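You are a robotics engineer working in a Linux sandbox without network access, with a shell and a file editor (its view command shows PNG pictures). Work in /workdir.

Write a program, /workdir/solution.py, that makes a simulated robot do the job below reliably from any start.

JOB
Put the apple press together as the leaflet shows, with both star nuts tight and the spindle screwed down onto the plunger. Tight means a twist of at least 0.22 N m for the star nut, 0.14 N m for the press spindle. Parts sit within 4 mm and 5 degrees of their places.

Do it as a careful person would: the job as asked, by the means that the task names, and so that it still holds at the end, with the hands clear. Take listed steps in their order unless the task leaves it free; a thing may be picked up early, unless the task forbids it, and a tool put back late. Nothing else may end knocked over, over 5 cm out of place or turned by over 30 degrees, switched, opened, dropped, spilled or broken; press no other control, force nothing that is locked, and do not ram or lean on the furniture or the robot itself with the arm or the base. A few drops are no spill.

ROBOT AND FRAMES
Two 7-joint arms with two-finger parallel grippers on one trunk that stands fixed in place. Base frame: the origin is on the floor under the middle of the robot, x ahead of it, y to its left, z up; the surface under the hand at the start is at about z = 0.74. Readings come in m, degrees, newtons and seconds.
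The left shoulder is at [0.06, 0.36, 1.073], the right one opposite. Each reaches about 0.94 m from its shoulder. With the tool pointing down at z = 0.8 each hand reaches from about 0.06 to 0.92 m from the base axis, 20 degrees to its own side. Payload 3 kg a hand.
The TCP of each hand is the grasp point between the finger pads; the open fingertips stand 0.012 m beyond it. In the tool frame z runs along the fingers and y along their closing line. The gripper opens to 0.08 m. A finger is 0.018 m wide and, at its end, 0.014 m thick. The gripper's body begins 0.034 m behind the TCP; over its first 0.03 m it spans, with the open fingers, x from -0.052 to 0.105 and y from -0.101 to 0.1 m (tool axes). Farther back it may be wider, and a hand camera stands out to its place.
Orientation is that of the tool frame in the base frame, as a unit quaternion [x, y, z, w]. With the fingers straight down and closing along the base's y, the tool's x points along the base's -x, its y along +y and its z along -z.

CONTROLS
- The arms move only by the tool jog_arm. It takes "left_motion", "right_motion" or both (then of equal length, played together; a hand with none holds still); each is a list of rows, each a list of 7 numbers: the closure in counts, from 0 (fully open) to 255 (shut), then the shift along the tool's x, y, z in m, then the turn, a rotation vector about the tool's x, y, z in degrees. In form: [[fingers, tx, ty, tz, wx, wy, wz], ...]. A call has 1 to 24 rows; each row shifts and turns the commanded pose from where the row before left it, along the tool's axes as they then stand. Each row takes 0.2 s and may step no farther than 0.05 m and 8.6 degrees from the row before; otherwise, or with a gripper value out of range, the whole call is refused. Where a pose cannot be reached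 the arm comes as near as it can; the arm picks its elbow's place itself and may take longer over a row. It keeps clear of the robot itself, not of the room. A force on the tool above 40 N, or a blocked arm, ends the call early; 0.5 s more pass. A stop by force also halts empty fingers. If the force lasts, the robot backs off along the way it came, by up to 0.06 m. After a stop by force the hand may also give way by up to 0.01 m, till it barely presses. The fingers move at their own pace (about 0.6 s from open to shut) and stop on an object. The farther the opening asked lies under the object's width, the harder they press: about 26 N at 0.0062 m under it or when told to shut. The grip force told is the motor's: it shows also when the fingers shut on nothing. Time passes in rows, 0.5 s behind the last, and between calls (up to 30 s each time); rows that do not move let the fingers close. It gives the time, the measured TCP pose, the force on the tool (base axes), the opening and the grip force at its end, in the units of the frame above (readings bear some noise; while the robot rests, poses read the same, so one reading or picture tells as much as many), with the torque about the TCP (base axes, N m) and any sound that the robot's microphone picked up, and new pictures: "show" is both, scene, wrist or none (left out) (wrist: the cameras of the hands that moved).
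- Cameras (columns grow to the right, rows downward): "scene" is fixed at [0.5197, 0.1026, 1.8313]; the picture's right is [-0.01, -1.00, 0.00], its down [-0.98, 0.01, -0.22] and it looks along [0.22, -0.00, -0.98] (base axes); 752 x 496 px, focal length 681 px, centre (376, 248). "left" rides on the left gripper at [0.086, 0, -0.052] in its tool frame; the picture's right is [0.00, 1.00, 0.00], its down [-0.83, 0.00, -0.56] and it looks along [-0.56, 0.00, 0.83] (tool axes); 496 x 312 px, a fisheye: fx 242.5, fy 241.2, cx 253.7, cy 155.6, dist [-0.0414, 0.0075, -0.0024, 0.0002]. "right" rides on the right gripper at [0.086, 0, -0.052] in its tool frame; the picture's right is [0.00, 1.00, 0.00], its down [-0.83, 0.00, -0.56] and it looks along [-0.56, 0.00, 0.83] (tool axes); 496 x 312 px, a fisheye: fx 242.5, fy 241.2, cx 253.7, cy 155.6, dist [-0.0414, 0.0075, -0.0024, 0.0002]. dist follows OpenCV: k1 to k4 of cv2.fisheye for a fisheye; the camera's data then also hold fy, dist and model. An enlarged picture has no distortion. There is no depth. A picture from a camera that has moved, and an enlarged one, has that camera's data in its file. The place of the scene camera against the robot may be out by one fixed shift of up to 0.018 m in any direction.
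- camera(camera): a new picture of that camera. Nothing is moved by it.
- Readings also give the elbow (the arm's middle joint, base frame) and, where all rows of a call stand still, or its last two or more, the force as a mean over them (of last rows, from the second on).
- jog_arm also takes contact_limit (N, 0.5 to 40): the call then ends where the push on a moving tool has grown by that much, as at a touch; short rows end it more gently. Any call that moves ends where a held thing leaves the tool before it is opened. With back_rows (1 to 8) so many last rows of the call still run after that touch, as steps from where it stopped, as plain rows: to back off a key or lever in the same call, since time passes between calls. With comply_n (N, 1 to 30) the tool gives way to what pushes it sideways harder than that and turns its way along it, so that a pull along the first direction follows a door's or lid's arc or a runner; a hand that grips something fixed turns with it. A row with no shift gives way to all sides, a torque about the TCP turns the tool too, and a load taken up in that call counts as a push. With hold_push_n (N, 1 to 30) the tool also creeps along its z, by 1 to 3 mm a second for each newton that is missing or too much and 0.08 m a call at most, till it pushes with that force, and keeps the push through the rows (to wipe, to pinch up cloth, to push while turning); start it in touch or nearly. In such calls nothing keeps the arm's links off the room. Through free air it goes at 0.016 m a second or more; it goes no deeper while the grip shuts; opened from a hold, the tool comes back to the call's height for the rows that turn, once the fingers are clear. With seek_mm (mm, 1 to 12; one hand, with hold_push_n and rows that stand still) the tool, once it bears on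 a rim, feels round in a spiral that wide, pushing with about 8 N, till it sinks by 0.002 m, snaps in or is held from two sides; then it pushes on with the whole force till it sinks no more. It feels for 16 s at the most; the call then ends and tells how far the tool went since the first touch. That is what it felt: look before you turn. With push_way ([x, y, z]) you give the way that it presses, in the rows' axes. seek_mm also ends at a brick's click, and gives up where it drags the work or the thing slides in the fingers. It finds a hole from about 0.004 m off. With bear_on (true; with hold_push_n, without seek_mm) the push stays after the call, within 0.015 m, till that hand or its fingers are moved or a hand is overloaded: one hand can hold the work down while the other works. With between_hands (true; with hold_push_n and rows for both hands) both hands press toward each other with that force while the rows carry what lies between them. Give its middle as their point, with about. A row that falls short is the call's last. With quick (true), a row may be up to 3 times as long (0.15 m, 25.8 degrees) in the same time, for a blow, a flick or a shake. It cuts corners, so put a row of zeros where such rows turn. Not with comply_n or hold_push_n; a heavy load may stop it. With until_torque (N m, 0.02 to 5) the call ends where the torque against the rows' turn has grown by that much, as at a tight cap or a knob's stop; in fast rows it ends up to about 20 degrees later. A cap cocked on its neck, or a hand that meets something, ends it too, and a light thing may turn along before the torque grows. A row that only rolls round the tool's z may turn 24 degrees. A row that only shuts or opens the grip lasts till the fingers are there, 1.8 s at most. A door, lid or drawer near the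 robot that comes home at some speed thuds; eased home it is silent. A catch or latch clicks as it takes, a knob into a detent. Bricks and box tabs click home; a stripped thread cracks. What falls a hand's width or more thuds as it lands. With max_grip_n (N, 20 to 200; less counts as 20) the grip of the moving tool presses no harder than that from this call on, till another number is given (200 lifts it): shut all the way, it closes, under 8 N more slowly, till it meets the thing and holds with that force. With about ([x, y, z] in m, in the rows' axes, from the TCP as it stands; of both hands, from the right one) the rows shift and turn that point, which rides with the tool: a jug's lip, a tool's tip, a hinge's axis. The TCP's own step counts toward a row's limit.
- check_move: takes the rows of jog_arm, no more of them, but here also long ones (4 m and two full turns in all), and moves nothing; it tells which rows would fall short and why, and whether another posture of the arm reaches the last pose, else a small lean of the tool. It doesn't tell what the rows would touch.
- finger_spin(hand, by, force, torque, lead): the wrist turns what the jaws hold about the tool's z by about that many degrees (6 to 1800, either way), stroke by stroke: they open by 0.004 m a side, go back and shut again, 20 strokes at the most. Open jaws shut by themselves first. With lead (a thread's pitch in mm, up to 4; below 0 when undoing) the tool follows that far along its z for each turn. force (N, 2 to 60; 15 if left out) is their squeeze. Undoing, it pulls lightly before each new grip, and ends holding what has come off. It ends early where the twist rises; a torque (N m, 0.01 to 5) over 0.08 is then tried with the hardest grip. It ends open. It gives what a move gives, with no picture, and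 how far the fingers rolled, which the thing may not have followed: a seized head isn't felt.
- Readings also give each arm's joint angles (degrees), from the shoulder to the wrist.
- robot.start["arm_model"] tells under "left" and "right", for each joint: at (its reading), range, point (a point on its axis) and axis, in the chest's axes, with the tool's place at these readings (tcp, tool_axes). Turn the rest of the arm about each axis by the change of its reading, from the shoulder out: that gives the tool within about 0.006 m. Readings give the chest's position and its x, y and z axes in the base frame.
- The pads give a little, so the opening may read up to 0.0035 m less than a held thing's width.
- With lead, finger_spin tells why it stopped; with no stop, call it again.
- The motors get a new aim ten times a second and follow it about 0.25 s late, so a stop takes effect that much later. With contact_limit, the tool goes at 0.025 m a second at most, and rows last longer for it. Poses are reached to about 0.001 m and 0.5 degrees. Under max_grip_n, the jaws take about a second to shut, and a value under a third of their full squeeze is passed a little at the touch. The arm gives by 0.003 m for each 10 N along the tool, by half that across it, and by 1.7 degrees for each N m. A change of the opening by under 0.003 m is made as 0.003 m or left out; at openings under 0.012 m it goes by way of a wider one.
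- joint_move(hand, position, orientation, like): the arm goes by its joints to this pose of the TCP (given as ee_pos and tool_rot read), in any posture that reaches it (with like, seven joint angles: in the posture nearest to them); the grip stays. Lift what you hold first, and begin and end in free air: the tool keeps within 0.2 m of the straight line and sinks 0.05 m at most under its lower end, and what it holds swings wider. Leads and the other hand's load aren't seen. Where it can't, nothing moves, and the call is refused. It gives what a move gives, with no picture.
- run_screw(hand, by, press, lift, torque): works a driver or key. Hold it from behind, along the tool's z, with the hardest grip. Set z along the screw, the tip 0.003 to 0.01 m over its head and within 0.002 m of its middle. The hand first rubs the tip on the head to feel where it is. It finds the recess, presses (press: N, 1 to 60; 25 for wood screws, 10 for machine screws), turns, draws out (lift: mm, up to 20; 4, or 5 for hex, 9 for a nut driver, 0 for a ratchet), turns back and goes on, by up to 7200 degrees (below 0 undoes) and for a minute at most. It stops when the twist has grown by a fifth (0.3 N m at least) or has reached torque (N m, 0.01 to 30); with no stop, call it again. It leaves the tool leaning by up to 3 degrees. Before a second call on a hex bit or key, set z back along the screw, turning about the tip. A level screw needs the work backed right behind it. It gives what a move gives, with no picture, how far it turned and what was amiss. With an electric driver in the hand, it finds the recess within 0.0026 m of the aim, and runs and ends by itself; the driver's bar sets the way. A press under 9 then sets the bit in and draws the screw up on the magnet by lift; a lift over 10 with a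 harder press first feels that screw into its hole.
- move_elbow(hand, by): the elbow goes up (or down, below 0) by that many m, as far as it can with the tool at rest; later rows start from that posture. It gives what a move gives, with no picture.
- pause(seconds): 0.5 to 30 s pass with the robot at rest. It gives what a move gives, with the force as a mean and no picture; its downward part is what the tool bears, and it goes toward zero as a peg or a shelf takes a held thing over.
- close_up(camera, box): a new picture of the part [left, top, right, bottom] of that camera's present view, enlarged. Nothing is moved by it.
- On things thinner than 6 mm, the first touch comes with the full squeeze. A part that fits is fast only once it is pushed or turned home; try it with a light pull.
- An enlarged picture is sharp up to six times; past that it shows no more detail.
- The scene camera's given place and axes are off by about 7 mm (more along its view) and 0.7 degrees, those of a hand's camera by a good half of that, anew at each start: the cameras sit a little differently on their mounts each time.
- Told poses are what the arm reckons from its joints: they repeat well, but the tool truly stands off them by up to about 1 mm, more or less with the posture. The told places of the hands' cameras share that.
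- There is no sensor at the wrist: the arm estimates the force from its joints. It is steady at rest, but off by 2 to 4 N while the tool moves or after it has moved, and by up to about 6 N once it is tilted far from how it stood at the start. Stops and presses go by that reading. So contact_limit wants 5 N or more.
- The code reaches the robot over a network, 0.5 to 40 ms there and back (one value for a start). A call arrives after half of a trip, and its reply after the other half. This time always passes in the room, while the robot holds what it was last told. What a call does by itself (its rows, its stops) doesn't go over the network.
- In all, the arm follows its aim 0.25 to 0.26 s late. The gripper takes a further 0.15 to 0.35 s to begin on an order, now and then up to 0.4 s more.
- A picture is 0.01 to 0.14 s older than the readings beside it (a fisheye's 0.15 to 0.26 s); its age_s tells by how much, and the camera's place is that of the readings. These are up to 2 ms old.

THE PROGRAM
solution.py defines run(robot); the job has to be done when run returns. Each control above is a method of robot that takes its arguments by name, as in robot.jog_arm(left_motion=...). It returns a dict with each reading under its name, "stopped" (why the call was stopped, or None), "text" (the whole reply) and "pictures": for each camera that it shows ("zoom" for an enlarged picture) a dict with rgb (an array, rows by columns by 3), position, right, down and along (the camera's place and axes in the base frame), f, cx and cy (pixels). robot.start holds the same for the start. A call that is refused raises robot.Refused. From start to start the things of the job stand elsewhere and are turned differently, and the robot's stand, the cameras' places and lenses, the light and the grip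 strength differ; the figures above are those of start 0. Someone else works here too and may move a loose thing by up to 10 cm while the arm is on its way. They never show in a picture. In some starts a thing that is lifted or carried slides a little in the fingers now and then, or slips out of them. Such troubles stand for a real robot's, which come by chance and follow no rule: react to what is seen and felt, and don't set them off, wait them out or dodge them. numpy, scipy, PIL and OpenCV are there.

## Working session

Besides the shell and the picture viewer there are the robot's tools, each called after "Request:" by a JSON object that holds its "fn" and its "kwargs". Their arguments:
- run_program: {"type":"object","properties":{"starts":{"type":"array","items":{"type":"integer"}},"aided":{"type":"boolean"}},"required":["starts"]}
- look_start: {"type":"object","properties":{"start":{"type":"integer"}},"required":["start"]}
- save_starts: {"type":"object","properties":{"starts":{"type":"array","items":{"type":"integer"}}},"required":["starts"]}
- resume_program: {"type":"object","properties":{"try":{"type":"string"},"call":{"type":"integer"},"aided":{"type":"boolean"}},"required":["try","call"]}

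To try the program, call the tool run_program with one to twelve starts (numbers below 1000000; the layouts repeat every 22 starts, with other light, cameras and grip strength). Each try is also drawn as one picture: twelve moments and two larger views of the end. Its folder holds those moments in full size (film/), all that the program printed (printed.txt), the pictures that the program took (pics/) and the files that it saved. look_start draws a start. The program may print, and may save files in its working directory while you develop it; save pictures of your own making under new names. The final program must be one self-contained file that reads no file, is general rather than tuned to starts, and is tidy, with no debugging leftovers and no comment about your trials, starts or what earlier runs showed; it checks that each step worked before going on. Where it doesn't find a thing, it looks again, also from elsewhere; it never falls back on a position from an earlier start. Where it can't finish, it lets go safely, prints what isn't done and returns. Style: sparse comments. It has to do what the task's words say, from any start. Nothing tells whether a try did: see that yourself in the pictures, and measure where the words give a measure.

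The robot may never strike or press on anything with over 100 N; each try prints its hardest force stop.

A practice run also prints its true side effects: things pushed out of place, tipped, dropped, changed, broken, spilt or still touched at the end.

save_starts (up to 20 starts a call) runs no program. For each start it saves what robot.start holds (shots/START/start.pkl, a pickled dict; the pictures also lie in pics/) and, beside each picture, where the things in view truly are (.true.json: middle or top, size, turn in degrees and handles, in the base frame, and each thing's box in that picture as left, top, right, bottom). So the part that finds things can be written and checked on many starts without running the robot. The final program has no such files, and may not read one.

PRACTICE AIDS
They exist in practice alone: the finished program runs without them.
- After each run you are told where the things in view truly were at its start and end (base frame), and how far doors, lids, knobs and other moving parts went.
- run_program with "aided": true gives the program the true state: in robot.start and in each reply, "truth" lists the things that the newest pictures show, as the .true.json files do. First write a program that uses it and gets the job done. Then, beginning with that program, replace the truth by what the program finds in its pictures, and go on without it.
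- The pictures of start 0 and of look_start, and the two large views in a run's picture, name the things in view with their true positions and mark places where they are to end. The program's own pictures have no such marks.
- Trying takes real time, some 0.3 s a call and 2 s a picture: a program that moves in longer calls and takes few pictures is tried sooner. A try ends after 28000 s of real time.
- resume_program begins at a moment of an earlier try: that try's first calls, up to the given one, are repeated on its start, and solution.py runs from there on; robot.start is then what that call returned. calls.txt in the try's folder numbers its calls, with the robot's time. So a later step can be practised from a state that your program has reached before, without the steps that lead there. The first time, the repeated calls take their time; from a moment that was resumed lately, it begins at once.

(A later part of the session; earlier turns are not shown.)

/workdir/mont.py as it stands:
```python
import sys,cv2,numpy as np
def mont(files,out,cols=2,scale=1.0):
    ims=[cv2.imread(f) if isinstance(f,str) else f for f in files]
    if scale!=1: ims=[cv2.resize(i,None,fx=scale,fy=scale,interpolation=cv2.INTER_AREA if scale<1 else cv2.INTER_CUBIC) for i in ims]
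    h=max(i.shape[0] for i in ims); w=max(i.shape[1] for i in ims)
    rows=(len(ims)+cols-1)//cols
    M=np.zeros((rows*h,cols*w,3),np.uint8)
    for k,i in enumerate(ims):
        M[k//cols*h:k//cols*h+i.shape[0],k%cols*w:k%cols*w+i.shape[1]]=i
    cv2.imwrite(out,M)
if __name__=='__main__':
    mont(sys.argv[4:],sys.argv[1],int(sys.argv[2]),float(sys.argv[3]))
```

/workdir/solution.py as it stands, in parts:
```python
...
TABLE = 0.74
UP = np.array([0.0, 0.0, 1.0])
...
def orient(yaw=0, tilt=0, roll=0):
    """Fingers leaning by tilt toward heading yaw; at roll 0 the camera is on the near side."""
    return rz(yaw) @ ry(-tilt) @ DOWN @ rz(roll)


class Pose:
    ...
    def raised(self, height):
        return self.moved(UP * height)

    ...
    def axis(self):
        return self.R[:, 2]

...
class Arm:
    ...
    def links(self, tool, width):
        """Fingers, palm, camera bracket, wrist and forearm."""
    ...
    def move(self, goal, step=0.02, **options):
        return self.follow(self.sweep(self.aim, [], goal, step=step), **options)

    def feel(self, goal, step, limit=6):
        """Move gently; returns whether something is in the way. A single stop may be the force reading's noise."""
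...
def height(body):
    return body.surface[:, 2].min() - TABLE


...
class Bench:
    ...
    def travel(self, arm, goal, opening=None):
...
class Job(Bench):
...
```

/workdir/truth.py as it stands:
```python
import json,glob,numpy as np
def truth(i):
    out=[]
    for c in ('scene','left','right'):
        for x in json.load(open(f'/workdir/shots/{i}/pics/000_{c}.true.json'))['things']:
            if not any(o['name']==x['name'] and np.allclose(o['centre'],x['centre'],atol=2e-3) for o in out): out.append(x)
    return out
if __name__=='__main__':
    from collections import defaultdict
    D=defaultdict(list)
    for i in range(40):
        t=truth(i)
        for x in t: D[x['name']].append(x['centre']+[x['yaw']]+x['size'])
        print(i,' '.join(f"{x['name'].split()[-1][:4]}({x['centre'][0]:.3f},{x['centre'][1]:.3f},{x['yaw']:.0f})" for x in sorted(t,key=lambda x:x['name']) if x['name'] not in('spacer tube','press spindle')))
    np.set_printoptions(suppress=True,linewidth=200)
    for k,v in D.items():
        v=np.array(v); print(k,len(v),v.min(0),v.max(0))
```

View /workdir/start0/pics/000_scene.png

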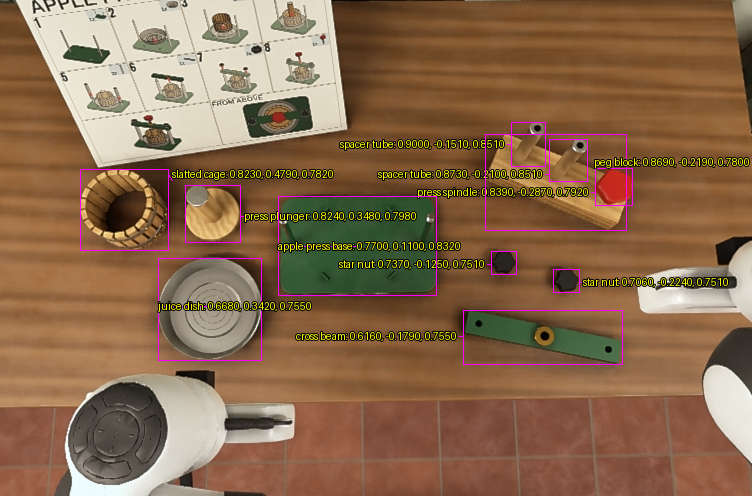

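```bash
cd /workdir; grep -v -E "survey|refresh|recover|find |watch" runs/024_start0/dev.txt | cut -c1-200; 
```

```text
  33 calibrate 769.9,109.1,739.9 yaw 89.85 q0.75 L -6.6,0.4,10.7,-1.7,-3.3,4.4 R -5.6,-4.9,3.2,0.6,-3.3,1.4  [33s c55 v11]
  39 find_leaflet 1012.5,342.2,872.1 q0.73,0.74,0.72,0.74,0.73 [3s c65 v15]
  52 choose juice dish left grasp0 cost 0.09 pick(591.2,341.1,763.4) lean20@-0 camdir90 place(693.4,109.3,779.9) lean20@-0 camdir90  [3s c67 v15]
  54 spot_check juice dish (667.6,341.2,739.8) lean0.1 | true-est 0.4,0.8,0.2 tilt 0 off 0.7 q0.73 [1s c71 v16]
  55 spot_check juice dish (668.5,341.3,739.5) lean0.1 | true-est -0.5,0.7,0.5 tilt 0 off 1.0 q0.70 [1s c75 v17]
  58 measure juice dish (666.3,338.3,770.9) lean0.3 | true-est -0.3,-2.3,0.1 tilt 1 slid 4.8 shifts 0.0,0.0,0.0 q0.61 [0s c79 v18]
  58 pick w 3.3 q0.73,0.70,0.61 [6s c79 v18]
  66 measure juice dish (768.8,106.7,791.4) lean0.5 | true-est 0.3,0.4,0.6 tilt 1 slid 3.0 shifts -0.2,0.3,-0.0 -0.3,-0.2,0.1 q0.69 [0s c89 v20]
  69 lower at -0.7,0.6,0.1 stopped True F [-0.6, 0.2, -2.3]  [2s c93 v20]
  71 inspect juice dish (769.4,109.3,756.9) lean0.1 | true-est 0.6,0.7,0.1 tilt 0 off -0.5,0.2,0.0 q0.71 [0s c98 v22]
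  77 choose cage left grasp0 cost 0.00 pick(788.5,441.0,801.7) lean0@-132 camdir135 place(725.7,84.2,822.9) lean0@-112 camdir120  [0s c110 v26]
  79 spot_check cage (824.3,477.7,739.4) lean0.2 | true-est -1.4,1.2,0.6 tilt 0 off 1.1 q0.77 [1s c114 v27]
  81 spot_check cage (824.0,477.8,739.6) lean0.2 | true-est -1.1,1.1,0.4 tilt 0 off 0.3 q0.73 [1s c118 v28]
  84 measure cage (823.9,476.8,769.3) lean0.7 | true-est -1.3,0.8,0.7 tilt 1 slid 0.5 shifts 0.0,0.0,0.0 q0.74 [0s c122 v29]
  84 pick w 10.4 q0.77,0.73,0.74 [7s c122 v29]
  96 measure cage (767.0,110.2,795.4) lean0.8 | true-est -0.1,0.3,-0.4 tilt 0 slid 1.6 shifts -0.5,0.6,0.2 -0.2,-1.0,0.5 q0.67 [0s c132 v31]
 101 lower at -0.9,0.5,0.8 stopped False F [-0.8, 0.1, 5.1]  [2s c140 v31]
 104 inspect cage (768.5,109.5,760.9) lean0.1 | true-est -0.6,0.4,0.1 tilt 0 off -0.9,0.2,0.0 q0.72 [0s c145 v33]
 111 choose plunger left grasp0 cost 0.45 pick(826.0,346.2,829.0) lean0@-32 camdir135 place(768.6,109.6,855.9) lean0@-112 camdir120  [1s c159 v37]
 113 spot_check plunger (825.6,346.4,740.0) lean0.2 | true-est -1.5,1.4,1.5 tilt 0 off 1.2 q0.82 [1s c163 v38]
 115 spot_check plunger (825.3,346.3,740.0) lean0.3 | true-est -1.2,1.4,1.5 tilt 0 off 0.3 q0.81 [1s c167 v39]
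 117 measure plunger (825.4,346.6,769.2) lean0.4 | true-est -1.3,1.0,2.3 tilt 0 slid 0.6 shifts 0.0,0.0,0.0 q0.77 [0s c171 v40]
 117 pick w 33.7 q0.82,0.81,0.77 [7s c171 v40]
 125 measure plunger (767.3,111.6,874.0) lean0.1 | true-est -0.4,0.5,0.5 tilt 1 slid 1.7 shifts -0.4,0.7,1.5 -0.7,-1.0,-0.3 q0.64 [0s c181 v42]
 134 lower at -0.9,1.3,1.1 stopped True F [-0.3, 0.3, -0.7]  [5s c191 v42]
 137 inspect plunger (767.2,110.2,765.9) lean0.1 | true-est -0.2,0.7,1.6 tilt 0 off -1.4,0.7,0.0 q0.65 [0s c196 v44]
 144 choose spacer tube right grasp2 cost 0.42 pick(871.0,-211.2,890.0) lean68@6 camdir-174 place(769.7,6.7,862.0) lean68@30 camdir-150  [2s c210 v48]
 147 spot_check spacer tube (876.1,-209.6,785.6) lean0.8 | true-est -2.2,-0.3,-1.1 tilt 0 off 4.2 q0.77 [1s c214 v49]
 149 spot_check spacer tube (874.7,-209.6,785.5) lean0.3 | true-est -1.5,-0.3,-1.0 tilt 0 off 0.7 q0.83 [1s c218 v50]
 153 measure spacer tube (874.4,-210.4,834.8) lean0.3 | true-est -0.3,-0.2,-0.3 tilt 0 slid 1.1 shifts 0.0,0.0,0.0 q0.83 [0s c222 v51]
 153 pick w 19.2 q0.77,0.83,0.83 [8s c222 v51]
 160 measure spacer tube (771.0,4.8,951.9) lean0.7 | true-est 0.2,0.4,0.6 tilt 1 slid 1.0 shifts -0.1,-0.6,-0.1 -0.7,0.9,-0.4 q0.72 [0s c232 v54]
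 172 lower at 0.7,-0.6,0.6 stopped False F [-0.9, 0.9, -0.6]  [8s c242 v54]
 175 inspect spacer tube (768.9,7.2,757.0) lean0.1 | true-est 0.1,-0.3,-0.5 tilt 0 off -0.8,0.6,0.0 q0.62 [0s c248 v57]
 177 !! travel: the right hand fell short of its goal q [] call 253 view 57
 181    check_move: right hand would fall short: row 13 (row 13: joint 5 at its end (1 is at the shoulder); short by 0.023 m and 5.0 degrees; no clear posture reaches the last pose from here; it does 
 181 choose spacer tube right grasp4 cost 0.33 pick(898.8,-152.1,897.8) lean62@21 camdir-159 place(647.3,19.2,853.0) lean62@30 camdir-150 RELAY  [2s c265 v61]
 183 spot_check spacer tube (900.8,-150.8,785.0) lean0.3 | true-est -0.4,-0.1,-0.5 tilt 0 off 1.9 q0.70 [1s c269 v62]
 185 spot_check spacer tube (900.9,-150.4,785.1) lean0.2 | true-est -0.7,-0.5,-0.6 tilt 0 off 0.5 q0.77 [1s c273 v63]
 188 measure spacer tube (901.0,-150.9,834.4) lean0.4 | true-est -0.6,-0.3,-24.9 tilt 0 slid 0.7 shifts 0.0,0.0,0.0 q0.51,0.47,0.41,0.34,0.40,0.47 [1s c277 v64]
 188 pick w 20.4 q0.77,0.51,0.47,0.41,0.34,0.40,0.47 [6s c277 v64]
 189    call 279 jog_arm ['stopped in row 8 (right hand): the held thing left the tool; the commanded pose is now the measured one']
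 189 !! travel: the spacer tube slipped out of the right hand q [] call 279 view 64
 194    check_move: right hand would fall short: row 13 (row 13: joint 5 at its end (1 is at the shoulder); short by 0.023 m and 5.0 degrees; no clear posture reaches the last pose from here; it does 
 194 choose spacer tube right grasp4 cost 0.34 pick(897.5,-152.2,898.2) lean62@21 camdir-158 place(647.3,19.2,853.0) lean62@30 camdir-150 RELAY  [2s c290 v68]
 196 spot_check spacer tube (900.6,-150.6,785.3) lean0.5 | true-est -1.1,-0.2,-0.8 tilt 0 off 2.6 q0.73 [1s c294 v69]
 198 spot_check spacer tube (900.2,-150.5,785.3) lean0.2 | true-est -1.0,-0.5,-0.8 tilt 0 off 0.3 q0.75 [1s c298 v70]
 201 measure spacer tube (906.1,-149.0,840.7) lean0.2 | true-est -6.0,-2.2,-6.2 tilt 0 slid 8.6 shifts 0.0,0.0,0.0 q0.53,0.61,0.48,0.51,0.53,0.40 [1s c302 v71]
 201 pick w 20.4 q0.75,0.53,0.61,0.48,0.51,0.53,0.40 [6s c302 v71]
 206 lower at -0.9,0.1,-0.1 stopped True F [-1.3, 0.9, -1.6]  [3s c308 v71]
 211    check_move: left hand would fall short: row 13 (row 13: joint 5 at its end (1 is at the shoulder); short by 0.029 m and 5.0 degrees; no clear posture reaches the last pose from here; it does w
 211 choose spacer tube left grasp4 cost 0.61 pick(646.4,17.2,858.8) lean62@-30 camdir149 place(770.3,211.7,869.7) lean62@-15 camdir165  [1s c320 v75]
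 215 spot_check spacer tube (646.9,19.5,745.8) lean0.0 | true-est 0.0,0.5,-6.3 tilt 0 off 2.0 q0.58 [1s c328 v76]
 217 spot_check spacer tube (647.5,19.2,745.8) lean0.2 | true-est -0.7,0.9,-6.3 tilt 0 off 0.8 q0.52 [1s c332 v77]
 220 measure spacer tube (648.3,20.7,777.3) lean0.7 | true-est -0.5,0.4,-7.8 tilt 0 slid 2.6 shifts 0.0,0.0,0.0 q0.60 [0s c336 v78]
 220 pick w 19.2 q0.58,0.52,0.60 [8s c336 v78]
 228 measure spacer tube (769.1,211.6,948.1) lean0.8 | true-est -1.1,0.6,-4.6 tilt 1 slid 3.6 shifts -0.2,-0.2,0.0 0.0,-0.5,-0.9 q0.57 [0s c346 v81]
 239 lower at -0.1,0.7,4.6 stopped True F [-0.4, -0.5, -1.1]  [7s c357 v81]
 246 measure spacer tube (769.9,212.8,945.1) lean0.3 | true-est -1.1,-0.0,1.4 tilt 0 slid 5.2 shifts -0.2,0.2,0.3 0.1,-0.9,-0.5 q0.76 [0s c363 v84]
 258 lower at -0.4,0.8,-0.6 stopped True F [0.5, 0.2, -0.1]  [10s c373 v84]
 261 inspect spacer tube (769.7,211.5,756.7) lean0.1 | true-est 0.3,0.4,-0.2 tilt 0 off -0.5,-0.0,0.0 q0.74 [0s c379 v87]
 267 choose cross beam left grasp0 cost 0.09 pick(616.1,-180.0,753.8) lean0@28 camdir78 place(770.0,109.3,904.4) lean0@-112 camdir90  [0s c391 v91]
 271 spot_check cross beam (616.7,-179.9,739.1) lean0.1 | true-est -0.6,0.9,1.0 tilt 0 off 0.6 q0.88 [1s c398 v92]
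 273 spot_check cross beam (616.9,-180.8,739.1) lean0.2 | true-est -0.9,1.8,1.0 tilt 0 off 0.9 q0.83 [1s c402 v93]
 277 measure cross beam (616.9,-180.4,768.8) lean0.4 | true-est -0.8,1.4,1.4 tilt 0 slid 0.7 shifts 0.0,0.0,0.0 q0.83 [0s c406 v94]
 277 pick w 35.9 q0.88,0.83,0.83 [10s c406 v94]
 280    call 408 jog_arm ['heard: thud', 'stopped in row 8 (left hand): the held thing left the tool; the commanded pose is now the measured one']
 280 !! travel: the cross beam slipped out of the left hand q [] call 408 view 94
 291 choose cross beam left grasp0 cost 0.12 pick(619.3,-181.5,754.4) lean0@33 camdir78 place(770.0,109.3,904.4) lean0@-112 camdir90  [1s c420 v98]
 295 spot_check cross beam (619.7,-181.3,739.4) lean0.0 | true-est -0.7,0.3,0.7 tilt 0 off 0.6 q0.89 [1s c427 v99]
 297 spot_check cross beam (619.9,-181.9,739.3) lean0.0 | true-est -0.8,0.9,0.9 tilt 0 off 0.6 q0.85 [1s c431 v100]
 301 measure cross beam (619.7,-182.1,769.6) lean0.2 | true-est -0.7,1.1,0.6 tilt 0 slid 0.3 shifts 0.0,0.0,0.0 q0.85 [0s c435 v101]
 301 pick w 35.9 q0.89,0.85,0.85 [10s c435 v101]
 318 measure cross beam (770.6,110.6,951.4) lean0.0 | true-est -1.6,-0.6,0.8 tilt 0 slid 1.5 shifts 0.5,1.0,-0.2 -0.1,-0.1,-0.5 q0.88 [0s c447 v105]
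 333 lower at 0.6,-0.3,-0.8 stopped True F [-0.9, 0.0, -2.5]  [10s c456 v105]
 338 inspect cross beam (769.8,108.9,889.9) lean0.1 | true-est -0.8,0.0,0.3 tilt 0 off -0.2,-0.3,0.0 q0.79 [0s c463 v109]
 345 choose star nut right grasp2 cost 0.22 pick(736.9,-126.2,756.4) lean15@25 camdir-155 place(769.8,6.8,937.0) lean15@30 camdir-150  [1s c475 v113]
 347 spot_check star nut (736.4,-125.5,739.9) lean0.0 | true-est 0.6,0.5,0.3 tilt 0 off 1.0 q0.63 [1s c479 v114]
 348 spot_check star nut (736.9,-125.5,739.1) lean0.0 | true-est 0.1,0.5,1.1 tilt 0 off 0.9 q0.52 [1s c483 v115]
 351 measure star nut (737.8,-125.3,768.6) lean0.4 | true-est -0.7,0.3,0.6 tilt 0 slid 0.8 shifts 0.0,0.0,0.0 q0.54,0.54,0.23,0.28,0.58,0.18 [0s c487 v116]
 351 pick w 35.5 q0.52,0.54,0.54,0.23,0.28,0.58,0.18 [7s c487 v116]
 353    call 489 jog_arm ['stopped in row 6 (right hand): the held thing left the tool; the commanded pose is now the measured one']
 353 !! travel: the star nut slipped out of the right hand q [] call 489 view 116
 358 choose star nut right grasp2 cost 0.22 pick(705.4,-225.4,756.4) lean15@19 camdir-161 place(769.8,6.8,937.0) lean15@30 camdir-150  [1s c498 v120]
 359 spot_check star nut (704.9,-224.8,739.6) lean0.0 | true-est 1.1,0.8,0.6 tilt 0 off 1.1 q0.60 [1s c502 v121]
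 361 spot_check star nut (704.7,-224.8,739.3) lean0.0 | true-est 1.2,0.8,0.9 tilt 0 off 0.4 q0.57 [1s c506 v122]
 364 measure star nut (705.3,-224.4,769.0) lean0.1 | true-est 0.8,0.4,1.3 tilt 0 slid 0.7 shifts 0.0,0.0,0.0 q0.59 [0s c510 v123]
 364 pick w 34.8 q0.60,0.57,0.59 [6s c510 v123]
 373 measure star nut (770.3,7.1,952.3) lean0.4 | true-est -0.3,-0.1,0.9 tilt 0 slid 0.4 shifts -0.6,-0.0,0.5 -0.4,0.1,-0.9 q0.57 [0s c519 v125]
 379 lower at 0.1,0.1,-0.8 stopped False F [-0.8, 2.1, 4.6]  [3s c528 v125]
 382 inspect star nut (769.8,6.9,921.0) lean0.1 | true-est 0.1,0.1,0.3 tilt 0 off 0.1,0.1,0.0 q0.53 [0s c533 v127]
 385 spot_check star nut (770.6,7.1,921.1) lean0.1 | true-est -0.6,-0.1,0.1 tilt 0 off 0.8 q0.67 [1s c539 v128]
 386 spot_check star nut (770.7,7.4,920.5) lean0.1 | true-est -0.7,-0.4,0.7 tilt 0 off 0.7 q0.66 [1s c543 v129]
 412    call 544 finger_spin ['fingers rolled: 720.0']
 413 follow_thread star nut (769.7,6.8,917.5) lean0.0 | true-est 0.3,0.2,0.7 tilt 0 tool 770.0,6.6,931.9 shift -0.4,-0.2,-0.1 q0.60,0.60,0.60 [1s c546 v130]
 441    call 548 finger_spin ['fingers rolled: 720.0']
 443 follow_thread star nut (769.7,6.8,914.3) lean0.0 | true-est 0.3,0.2,0.9 tilt 0 tool 769.8,7.2,929.4 shift -0.6,-0.0,-0.1 q0.60,0.60,0.61 [1s c550 v131]
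 475    call 552 finger_spin ['fingers rolled: 720.0']
 477 follow_thread star nut (769.7,6.8,911.4) lean0.0 | true-est 0.3,0.2,0.8 tilt 0 tool 768.8,7.3,926.1 shift -0.4,-0.3,-0.1 q0.61,0.60,0.60 [1s c554 v132]
 486    call 556 finger_spin ['fingers rolled: 31.0', 'stopped: the twist at the wrist rose to the torque asked for']
 487 follow_thread star nut (769.7,6.8,911.3) lean0.0 | true-est 0.3,0.2,1.0 tilt 0 tool 770.1,6.3,925.6 shift -0.3,-0.0,-0.1 q0.60,0.59,0.59 [1s c558 v133]
 490 wrench True turned 0.6 Mz -0.09 w 34.8 ff 25.8  [3s c562 v133]
 496 choose star nut right grasp7 cost 1.60 pick(782.5,-186.6,757.1) lean40@4 camdir4 place(770.3,211.8,937.7) lean40@30 camdir30  [1s c575 v137]
 499 spot_check star nut (785.2,-185.2,740.3) lean0.0 | true-est -0.2,0.2,-0.1 tilt 180 off 3.0 q0.39 [1s c580 v138]
 501 spot_check star nut (786.7,-185.0,740.6) lean0.0 | true-est -1.7,-0.0,-0.3 tilt 180 off 1.6 q0.46 [1s c584 v139]
 504 measure star nut (785.5,-185.3,769.0) lean1.3 | true-est -0.7,-0.7,1.3 tilt 180 slid 1.4 shifts 0.0,0.0,0.0 q0.38,0.35,0.42,0.39,0.37,0.42 [0s c589 v140]
 504 pick w 34.4 q0.46,0.38,0.35,0.42,0.39,0.37,0.42 [8s c589 v140]
 516 measure star nut (769.2,210.6,949.7) lean2.4 | true-est -0.6,0.1,1.6 tilt 179 slid 1.0 shifts 0.3,-0.2,0.3 -0.3,0.1,-0.3 q0.50,0.50,0.50,0.45,0.37,0.43 [1s c599 v142]
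 521 lower at -0.8,-0.4,2.1 stopped True F [-1.4, -0.2, -0.7]  [2s c603 v142]
 524 measure star nut (769.5,211.7,950.9) lean0.6 | true-est -0.6,-0.8,2.3 tilt 177 slid 0.6 shifts 0.2,-0.2,0.3 -0.3,0.1,-0.4 q0.49,0.49,0.48,0.44,0.38,0.41 [1s c607 v144]
 531 lower at -0.2,-0.3,1.8 stopped True F [-1.3, 0.7, 0.9]  [2s c615 v144]
 534 measure star nut (769.2,210.7,951.3) lean0.4 | true-est -0.1,-0.7,2.9 tilt 176 slid 0.3 shifts 0.1,-0.4,-0.3 -0.2,0.3,-0.1 q0.48,0.48,0.45,0.44,0.41,0.39 [1s c619 v146]
 541 lower at -0.2,-0.4,1.6 stopped True F [-0.6, 0.1, 0.0]  [3s c627 v146]
 543 !! inspect: the star nut does not sit right q [0.33] call 632 view 148
 550 choose star nut left grasp1 cost 0.00 pick(768.1,212.3,937.6) lean1@-47 camdir118 place(770.3,211.8,935.2) lean0@-112 camdir120  [0s c647 v152]
 552 spot_check star nut (769.9,214.2,923.3) lean0.7 | true-est 1.2,-2.3,0.9 tilt 180 off 2.6 q0.46 [1s c651 v153]
 554 spot_check star nut (770.8,213.4,922.7) lean0.7 | true-est 0.3,-1.5,1.5 tilt 180 off 1.3 q0.34 [1s c655 v154]
 558 measure star nut (771.8,212.1,951.2) lean4.0 | true-est -0.4,-0.7,3.1 tilt 180 slid 2.0 shifts 0.0,0.0,0.0 q0.34,0.35,0.25,0.34,0.23,0.20 [1s c660 v155]
 558 pick w 34.8 q0.34,0.34,0.35,0.25,0.34,0.23,0.20 [8s c660 v155]
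 567 measure star nut (769.7,210.7,950.7) lean0.4 | true-est 0.3,-0.7,3.5 tilt 176 slid 0.9 shifts -0.3,-0.1,0.6 -0.0,-0.4,-1.4 q0.36,0.23,0.32,0.38,0.37,0.20 [1s c669 v157]
 572 lower at 0.7,-0.4,0.4 stopped True F [-0.1, -0.7, 0.5]  [3s c673 v157]
 575 inspect star nut (771.3,211.4,920.7) lean0.1 | true-est -1.3,0.5,3.5 tilt 180 off 1.0,-0.4,0.0 q0.41 [0s c678 v159]
 577 spot_check star nut (770.9,211.5,921.0) lean0.1 | true-est -0.9,0.5,3.2 tilt 180 off 0.5 q0.47 [1s c684 v160]
 579 spot_check star nut (770.8,211.7,920.8) lean0.1 | true-est -0.8,0.3,3.5 tilt 180 off 0.3 q0.39 [1s c688 v161]
 611    call 689 finger_spin ['fingers rolled: 720.0']
 612 follow_thread star nut (770.3,211.8,919.7) lean0.0 | true-est -1.3,0.2,4.6 tilt 180 tool 769.7,210.9,936.6 shift 0.0,0.0,-0.1 q0.31,0.36,0.35 [1s c691 v162]
 641    call 693 finger_spin ['fingers rolled: 720.0']
 642 follow_thread star nut (770.3,211.8,919.4) lean0.0 | true-est -0.3,2.2,4.9 tilt 180 tool 769.8,212.7,934.1 shift -0.2,-0.0,-0.2 q0.31,0.31,0.30 [1s c695 v163]
 670    call 697 finger_spin ['fingers rolled: 720.0']
 671 follow_thread star nut (770.3,211.8,916.9) lean0.0 | true-est -2.3,3.2,7.3 tilt 180 tool 769.1,212.8,932.8 shift -0.2,-0.0,-0.2 q0.23,0.27,0.23 [1s c699 v164]
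 685    call 701 finger_spin ['heard: thud', 'fingers rolled: 160.0', 'stopped: the grip shut on nothing']
 687 !! follow_thread: the star nut has come off q [0.1, 0.17, 0.18] call 703 view 165
 911 !! choose: no way to bring the star nut to its place q [] call 714 view 169
 919 !! choose: no way to bring the star nut to its place q [] call 718 view 173
 922 !! choose: no way to bring the star nut to its place q [] call 722 view 177
 924 !! choose: no way to bring the star nut to its place q [] call 726 view 181
 927 !! choose: no way to bring the star nut to its place q [] call 730 view 185
 930 !! choose: no way to bring the star nut to its place q [] call 734 view 189
 931 END undone ['star nut tight', 'spindle screwed down'] calls 738 views 190 robot time 1289.2
```

```bash
cd /workdir; head -30 runs/024_start0/calls.txt | cut -c1-250; cat runs/024_start0/printed.txt | tail -20; ls runs/024_start0/film
```

```text
1 0.1 s check_move
2 2.6 s jog_arm
3 2.6 s check_move
4 5.2 s jog_arm
5 6.3 s pause
6 6.3 s close_up
7 7.4 s pause
8 7.5 s close_up
9 10.5 s check_move
10 13.8 s jog_arm
11 13.8 s check_move
12 17.2 s jog_arm
13 18.3 s pause
14 18.3 s close_up
15 18.4 s check_move
16 22.5 s jog_arm
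17 23.6 s pause
18 23.6 s close_up
19 23.7 s check_move
20 28.6 s jog_arm
21 29.7 s pause
22 29.7 s close_up
23 29.8 s check_move
24 35.1 s jog_arm
25 38.4 s jog_arm
26 39.5 s pause
27 39.6 s close_up
28 39.6 s check_move
29 43.8 s jog_arm
30 44.9 s pause
trouble: the right hand fell short of its goal
trouble: the spacer tube slipped out of the right hand
trouble: the cross beam slipped out of the left hand
trouble: the star nut slipped out of the right hand
trouble: the star nut does not sit right
trouble: the star nut has come off
trouble: no way to bring the star nut to its place
trouble: no way to bring the star nut to its place
trouble: no way to bring the star nut to its place
trouble: no way to bring the star nut to its place
trouble: no way to bring the star nut to its place
trouble: no way to bring the star nut to its place
stopped, as too many attempts failed; not done: star nut tight, spindle screwed down
00_0s.png
01_35s.png
02_80s.png
03_129s.png
04_188s.png
05_267s.png
06_373s.png
07_521s.png
08_749s.png
09_906s.png
10_1096s.png
11_1289s.png
```

```bash
cd /workdir; export OMP_NUM_THREADS=1; python3 mock.py 0; grep -E "!!|call |pick |choose|set_aside|lower" runs/024_start2/dev.txt | cut -c1-190 | head -60
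```

```text
 dish:l0 0.1 pick lean20@-4 cam86 place lean20@0 cam90 0.2s
    travel left 0.1s 44,59,59,59,59,59,59,59
    watch right 776,18,955 lean12@93 cam-87 0.3s
cage:l0 0.0 pick lean0@0 cam135 place lean0@-149 cam120 0.1s
    travel left 0.4s 49,88,88,88,88,88,88,88,88,88,88,88,88,71
    watch right 779,-43,917 lean42@93 cam-87 0.5s
unger:l0 0.4 pick lean0@0 cam134 place lean0@0 cam120 0.4s
    travel left 0.2s 54,127,200,225,225,225,225,202,134
    watch right 679,-14,1012 lean42@53 cam-127 0.4s
 tube:r2 1.2 RELAY648,21 pick lean68@-24 cam156 place lean68@30 cam-150 1.7s
    travel right 0.4s 118,118,117,117,118,118,118,52
 tube:l2 0.4 pick lean68@-30 cam150 place lean68@-15 cam165 1.0s
    travel left 0.1s 30,60,106,151,197,212
    watch right 745,85,1134 lean28@79 cam-101 0.3s
 tube:r2 0.4 pick lean68@6 cam-174 place lean68@30 cam-150 0.5s
    travel right 0.1s 118,187,210,210,211,212,212
    watch left 733,92,1166 lean12@-66 cam114 0.4s
 beam:l0 0.1 pick lean0@0 cam78 place lean0@0 cam90 0.1s
    travel left 1.5s 52,120,187,232,232,232,232,232,232
    watch right 585,-12,1065 lean42@33 cam-147 0.4s
r nut:l2 0.8 pick lean15@-5 cam175 place lean15@-15 cam165 0.6s
    travel left 1.5s None
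    travel left 0.3s 30,30,30,30,30,30,30,30,98,167,212,212,212
    watch right 597,73,1061 lean42@39 cam-141 0.2s
r nut:r2 0.2 pick lean15@19 cam-161 place lean15@30 cam-150 0.3s
    travel right 0.1s 30,60,106,151,197,212
    watch left 762,137,1079 lean28@-86 cam94 0.4s
indle:r4 0.3 pick lean28@6 cam-174 place lean28@30 cam-150 0.1s
    travel right 0.4s 117,187,233,233,233,233,233,233,233,208
    watch left 746,237,1112 lean28@-79 cam101 0.4s
0 15s  dish:l0 0.1 | cage:l0 0.0 | unger:l0 0.4 |  tube:r2 1.2 RELAY648,21 |  tube:l2 0.4 |  tube:r2 0.4 |  beam:l0 0.1 | r nut:l2 0.8 | r nut:r2 0.2 | indle:r4 0.3
  53 choose juice dish left grasp0 cost 0.09 pick(601.0,336.2,763.1) lean20@-0 camdir90 place(692.9,109.8,779.5) lean20@-0 camdir90  [3s c67 v15]
  59 pick w 4.6 q0.73,0.67,0.63 [7s c80 v18]
  73 lower at 1.1,0.4,-0.1 stopped True F [1.5, 0.9, -0.7]  [2s c98 v20]
  81 choose cage left grasp0 cost 0.00 pick(753.6,476.5,801.5) lean0@-141 camdir150 place(727.1,84.5,822.5) lean0@-116 camdir120  [0s c115 v26]
  90 pick w 8.5 q0.73,0.74,0.77 [8s c128 v29]
 109 lower at 0.6,0.3,0.2 stopped False F [-2.2, 0.5, 5.0]  [4s c148 v31]
 119 choose plunger left grasp0 cost 0.49 pick(840.9,361.7,829.5) lean0@-7 camdir135 place(771.1,109.9,855.5) lean0@-116 camdir115  [1s c167 v37]
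 126 pick w 33.6 q0.80,0.75,0.67 [7s c179 v40]
 136 !! insert: the plunger sits too far askew in the hand q [0.64] call 189 view 42
 145 lower at 0.0,-0.7,0.7 stopped True F [1.2, -0.4, 0.2]  [3s c197 v43]
 146 set_aside (757.8,339.3,889.3) lean0@-112 camdir135 q0.67 [10s c199 v43]
 151 choose plunger left grasp0 cost 0.45 pick(757.7,340.3,830.4) lean0@-113 camdir135 place(771.1,109.9,855.5) lean0@-116 camdir115  [1s c213 v47]
 157 pick w 33.6 q0.81,0.75,0.71 [6s c225 v50]
 158    call 227 jog_arm ['heard: thud', 'stopped in row 8 (left hand): the held thing left the tool; the commanded pose is now the measured one']
 158 !! travel: the plunger slipped out of the left hand q [] call 227 view 50
 163 choose plunger left grasp0 cost 0.45 pick(756.6,327.7,829.9) lean0@-53 camdir135 place(771.1,109.9,855.5) lean0@-116 camdir115  [1s c236 v54]
 168 pick w 33.6 q0.79,0.74,0.73 [5s c248 v57]
 175 !! insert: the plunger sits too far askew in the hand q [0.64] call 258 view 59
 180    call 261 jog_arm ['stops so far: 1, the hardest at 40 N', 'stopped in row 24 (left hand): the force on the tool passed its limit at 40 N (the readings are from after the stop); the c
 180 !! travel: the left hand was stopped on its way q [] call 261 view 60
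 188 choose plunger left grasp0 cost 0.45 pick(758.2,341.6,829.8) lean0@-53 camdir134 place(771.1,109.9,855.5) lean0@-116 camdir115  [1s c276 v64]
 193 pick w 33.6 q0.81,0.76,0.73 [5s c288 v67]
 200 !! insert: the plunger sits too far askew in the hand q [0.64] call 298 view 69
 208 lower at 0.9,0.4,1.1 stopped True F [2.0, 1.0, 0.4]  [3s c306 v70]
 210 set_aside (759.2,340.2,890.0) lean0@139 camdir135 q0.67 [9s c308 v70]
 216 choose plunger left grasp0 cost 0.45 pick(758.2,341.6,830.6) lean0@-107 camdir134 place(771.1,109.9,855.5) lean0@-116 camdir115  [1s c324 v74]
 222 pick w 33.6 q0.81,0.77,0.74 [6s c336 v77]
 229 !! insert: the plunger sits too far askew in the hand q [0.63] call 346 view 79
 237 lower at -0.2,0.9,0.7 stopped True F [0.1, 0.0, 0.0]  [3s c354 v80]
 238 set_aside (757.2,341.3,888.8) lean0@-94 camdir135 q0.65 [9s c356 v80]
 243 choose plunger left grasp0 cost 0.45 pick(757.6,341.7,830.3) lean0@-83 camdir135 place(771.1,109.9,855.5) lean0@-116 camdir115  [1s c368 v84]
 249 pick w 33.6 q0.81,0.77,0.73 [6s c380 v87]
 257 !! insert: the plunger sits too far askew in the hand q [0.64] call 392 view 89
 266 lower at -0.3,0.4,30.1 stopped True F [0.9, 1.3, -0.6]  [1s c402 v90]
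 267 set_aside (757.0,340.7,919.1) lean0@-67 camdir135 q0.66 [10s c404 v90]
 275 choose plunger left grasp0 cost 0.45 pick(757.1,341.7,829.9) lean0@-65 camdir135 place(771.1,109.9,855.5) lean0@-116 camdir115  [1s c416 v94]
 281 pick w 33.6 q0.80,0.74,0.71 [6s c428 v97]
 283    call 430 jog_arm ['heard: thud', 'stops so far: 1, the hardest at 40 N', 'stopped in row 8 (left hand): the held thing left the tool; the commanded pose is now the measured one']
 283 !! travel: the plunger slipped out of the left hand q [] call 430 view 97
 284    call 432 jog_arm ['heard: thud, thud', 'stops so far: 1, the hardest at 40 N']
 424 !! choose: no way to bring the plunger to its place q [] call 449 view 105
```

```bash
cd /workdir; export OMP_NUM_THREADS=1; python3 rep.py 024_start0 51 64 71 121 138 139
```

```text
(no output)
```

View /workdir/v/a.png

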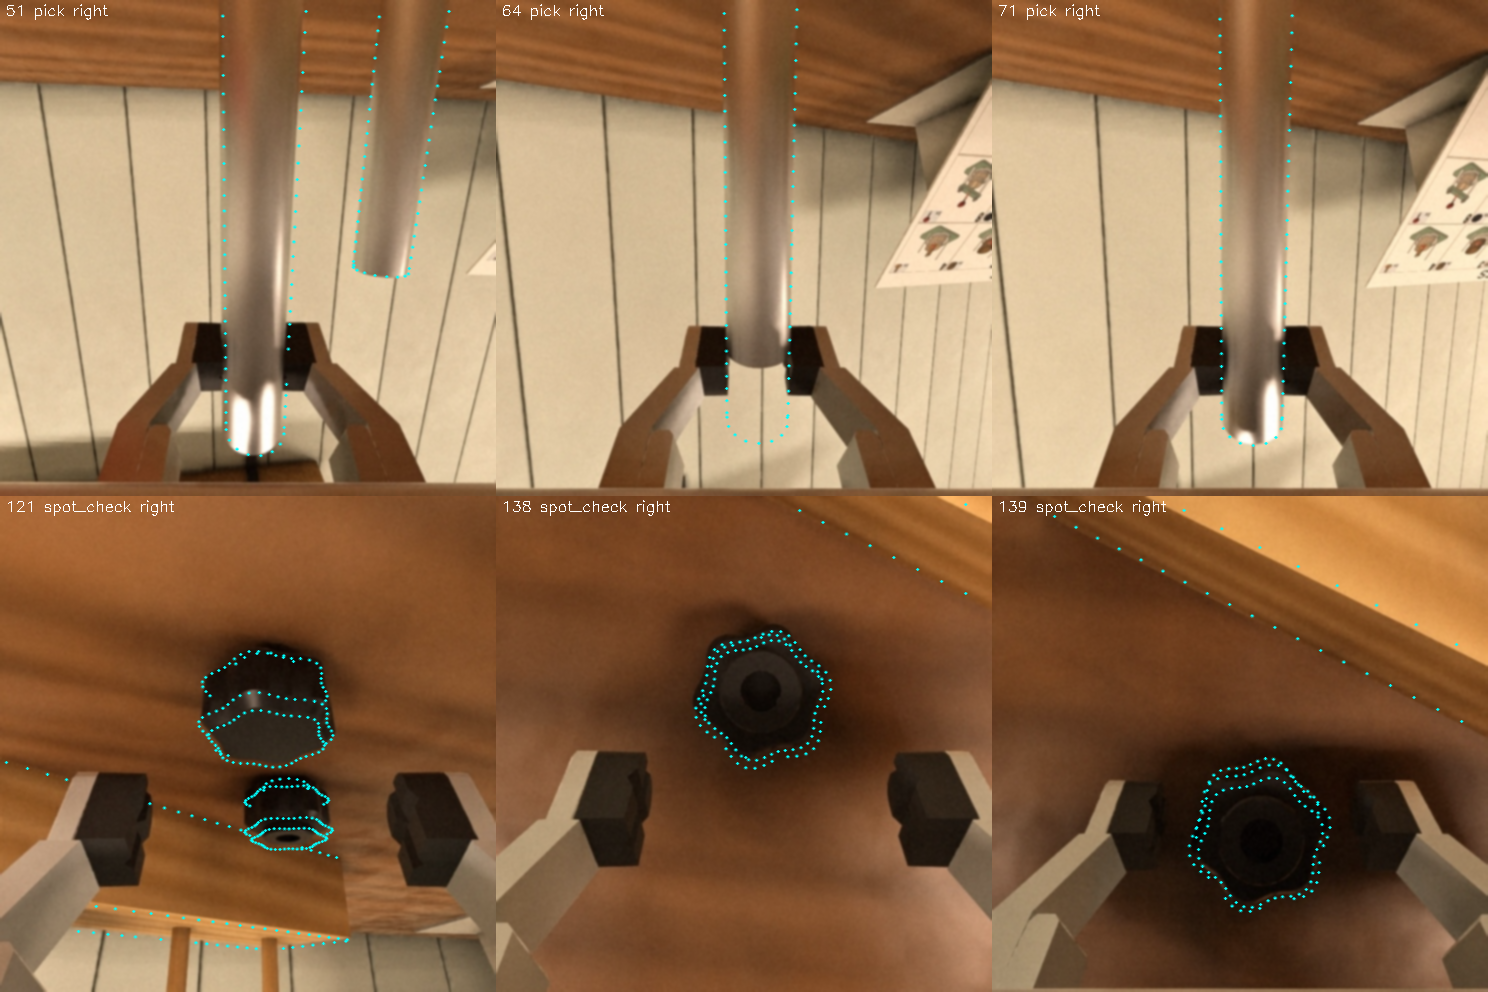

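```bash
cd /workdir; cat > src/x2.py <<'EOF'


def run(robot):
    job = Job(robot)
    arm = job.arms[1]
    place = np.array([0.76, -0.42, TABLE])
    job.travel(arm, Pose(place + UP * 0.2, orient()), 0.035)
    for roll, tilts in ((0, (20, 27, 35, 45)), (180, (40, 48, 56, 64, 72))):
        for tilt in tilts:
            goal = Pose(place + UP * 0.13, orient(0, tilt, roll))
            arm.move(goal, 0.02)
            model = min(height(l) for l in arm.links(arm.pose, 0.035))
            arm.move(goal.raised(-model + 0.012), 0.01)
            hit = arm.feel(goal.raised(-0.13), 0.003)
            print(roll, tilt, hit, 'lean %.1f' % np.degrees(np.arccos(-arm.pose.axis[2])), 'tcp %.1f' % (1000 * (arm.pose.p[2] - TABLE)), 'model', [round(1000 * height(l), 1) for l in arm.links(arm.pose, 0.035)])
            arm.move(goal, 0.02)
EOF
cat src/[a-i]_*.py src/x2.py > solution.py; python3 truth.py | sed -n 1,3p
```

```text
0 base(0.770,0.110,-90) beam(0.616,-0.179,-102) dish(0.668,0.342,-94) bloc(0.869,-0.219,-114) plun(0.824,0.348,-106) cage(0.823,0.479,-90) nut(0.737,-0.125,-65) nut(0.706,-0.224,-56)
1 base(0.770,0.110,-90) beam(0.609,-0.123,-113) dish(0.618,0.375,-88) plun(0.806,0.402,-84) cage(0.732,0.541,-98) nut(0.712,-0.129,-100) nut(0.745,-0.236,-57)
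2 base(0.770,0.110,-90) beam(0.620,-0.110,-91) dish(0.678,0.337,-89) bloc(0.883,-0.166,-111) plun(0.841,0.362,-70) cage(0.779,0.521,-69) nut(0.775,-0.155,-91) nut(0.689,-0.144,-56)
```

Request:
{"fn": "run_program", "kwargs": {"starts": [0]}}

```text
start 0: the program ran to its end; ended at 102 s after 48 calls; force stops 0; side effects: none; picture: runs/025_start0/film.png
truly, at the start (base frame, m): juice dish middle [0.668, 0.342, 0.755], turned -94.0 degrees; slatted cage middle [0.823, 0.479, 0.782], turned -90.0 degrees; press plunger middle [0.824, 0.348, 0.798], turned -106.0 degrees; spacer tube middle [0.9, -0.151, 0.851], turned -114.0 degrees; spacer tube middle [0.873, -0.21, 0.851], turned -114.0 degrees; cross beam middle [0.616, -0.179, 0.755], turned -102.0 degrees; star nut middle [0.737, -0.125, 0.751], turned -65.0 degrees; star nut middle [0.706, -0.224, 0.751], turned -56.0 degrees; press spindle middle [0.839, -0.287, 0.792], turned -114.0 degrees; peg block middle [0.869, -0.219, 0.78], turned -114.0 degrees; apple press base middle [0.77, 0.11, 0.832], turned -90.0 degrees
truly, at the end (base frame, m): juice dish middle [0.668, 0.342, 0.755], turned -94.0 degrees; slatted cage middle [0.823, 0.479, 0.782], turned -90.0 degrees; press plunger middle [0.824, 0.348, 0.798], turned -106.0 degrees; spacer tube middle [0.9, -0.151, 0.851], turned -114.0 degrees; spacer tube middle [0.873, -0.21, 0.851], turned -114.0 degrees; cross beam middle [0.616, -0.179, 0.755], turned -102.0 degrees; star nut middle [0.737, -0.125, 0.751], turned -65.0 degrees; star nut middle [0.706, -0.224, 0.751], turned -56.0 degrees; press spindle middle [0.839, -0.287, 0.792], turned -114.0 degrees; apple press base middle [0.77, 0.11, 0.832], turned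 -90.0 degrees
0 20 True lean 20.0 tcp 14.3 model [np.float64(1.4), np.float64(37.8), np.float64(10.8), np.float64(104.5), np.float64(91.1)]
0 27 True lean 27.1 tcp 14.7 model [np.float64(1.4), np.float64(34.1), np.float64(-2.4), np.float64(93.4), np.float64(72.3)]
0 35 True lean 34.9 tcp 14.9 model [np.float64(1.2), np.float64(28.8), np.float64(-17.1), np.float64(79.4), np.float64(49.0)]
0 45 True lean 44.6 tcp 31.9 model [np.float64(18.3), np.float64(39.1), np.float64(-17.6), np.float64(77.4), np.float64(33.8)]
180 40 True lean 39.9 tcp 15.0 model [np.float64(1.3), np.float64(25.6), np.float64(12.3), np.float64(70.5), np.float64(33.1)]
180 48 True lean 48.0 tcp 14.7 model [np.float64(1.2), np.float64(19.5), np.float64(2.8), np.float64(53.6), np.float64(5.1)]
180 56 False lean 53.3 tcp 121.5 model [np.float64(108.2), np.float64(122.4), np.float64(103.6), np.float64(149.2), np.float64(89.6)]
180 64 False lean 61.3 tcp 279.3 model [np.float64(266.5), np.float64(274.3), np.float64(252.8), np.float64(289.6), np.float64(213.7)]
180 72 False lean 68.4 tcp 496.2 model [np.float64(484.2), np.float64(486.1), np.float64(462.5), np.float64(491.0), np.float64(409.4)]
```

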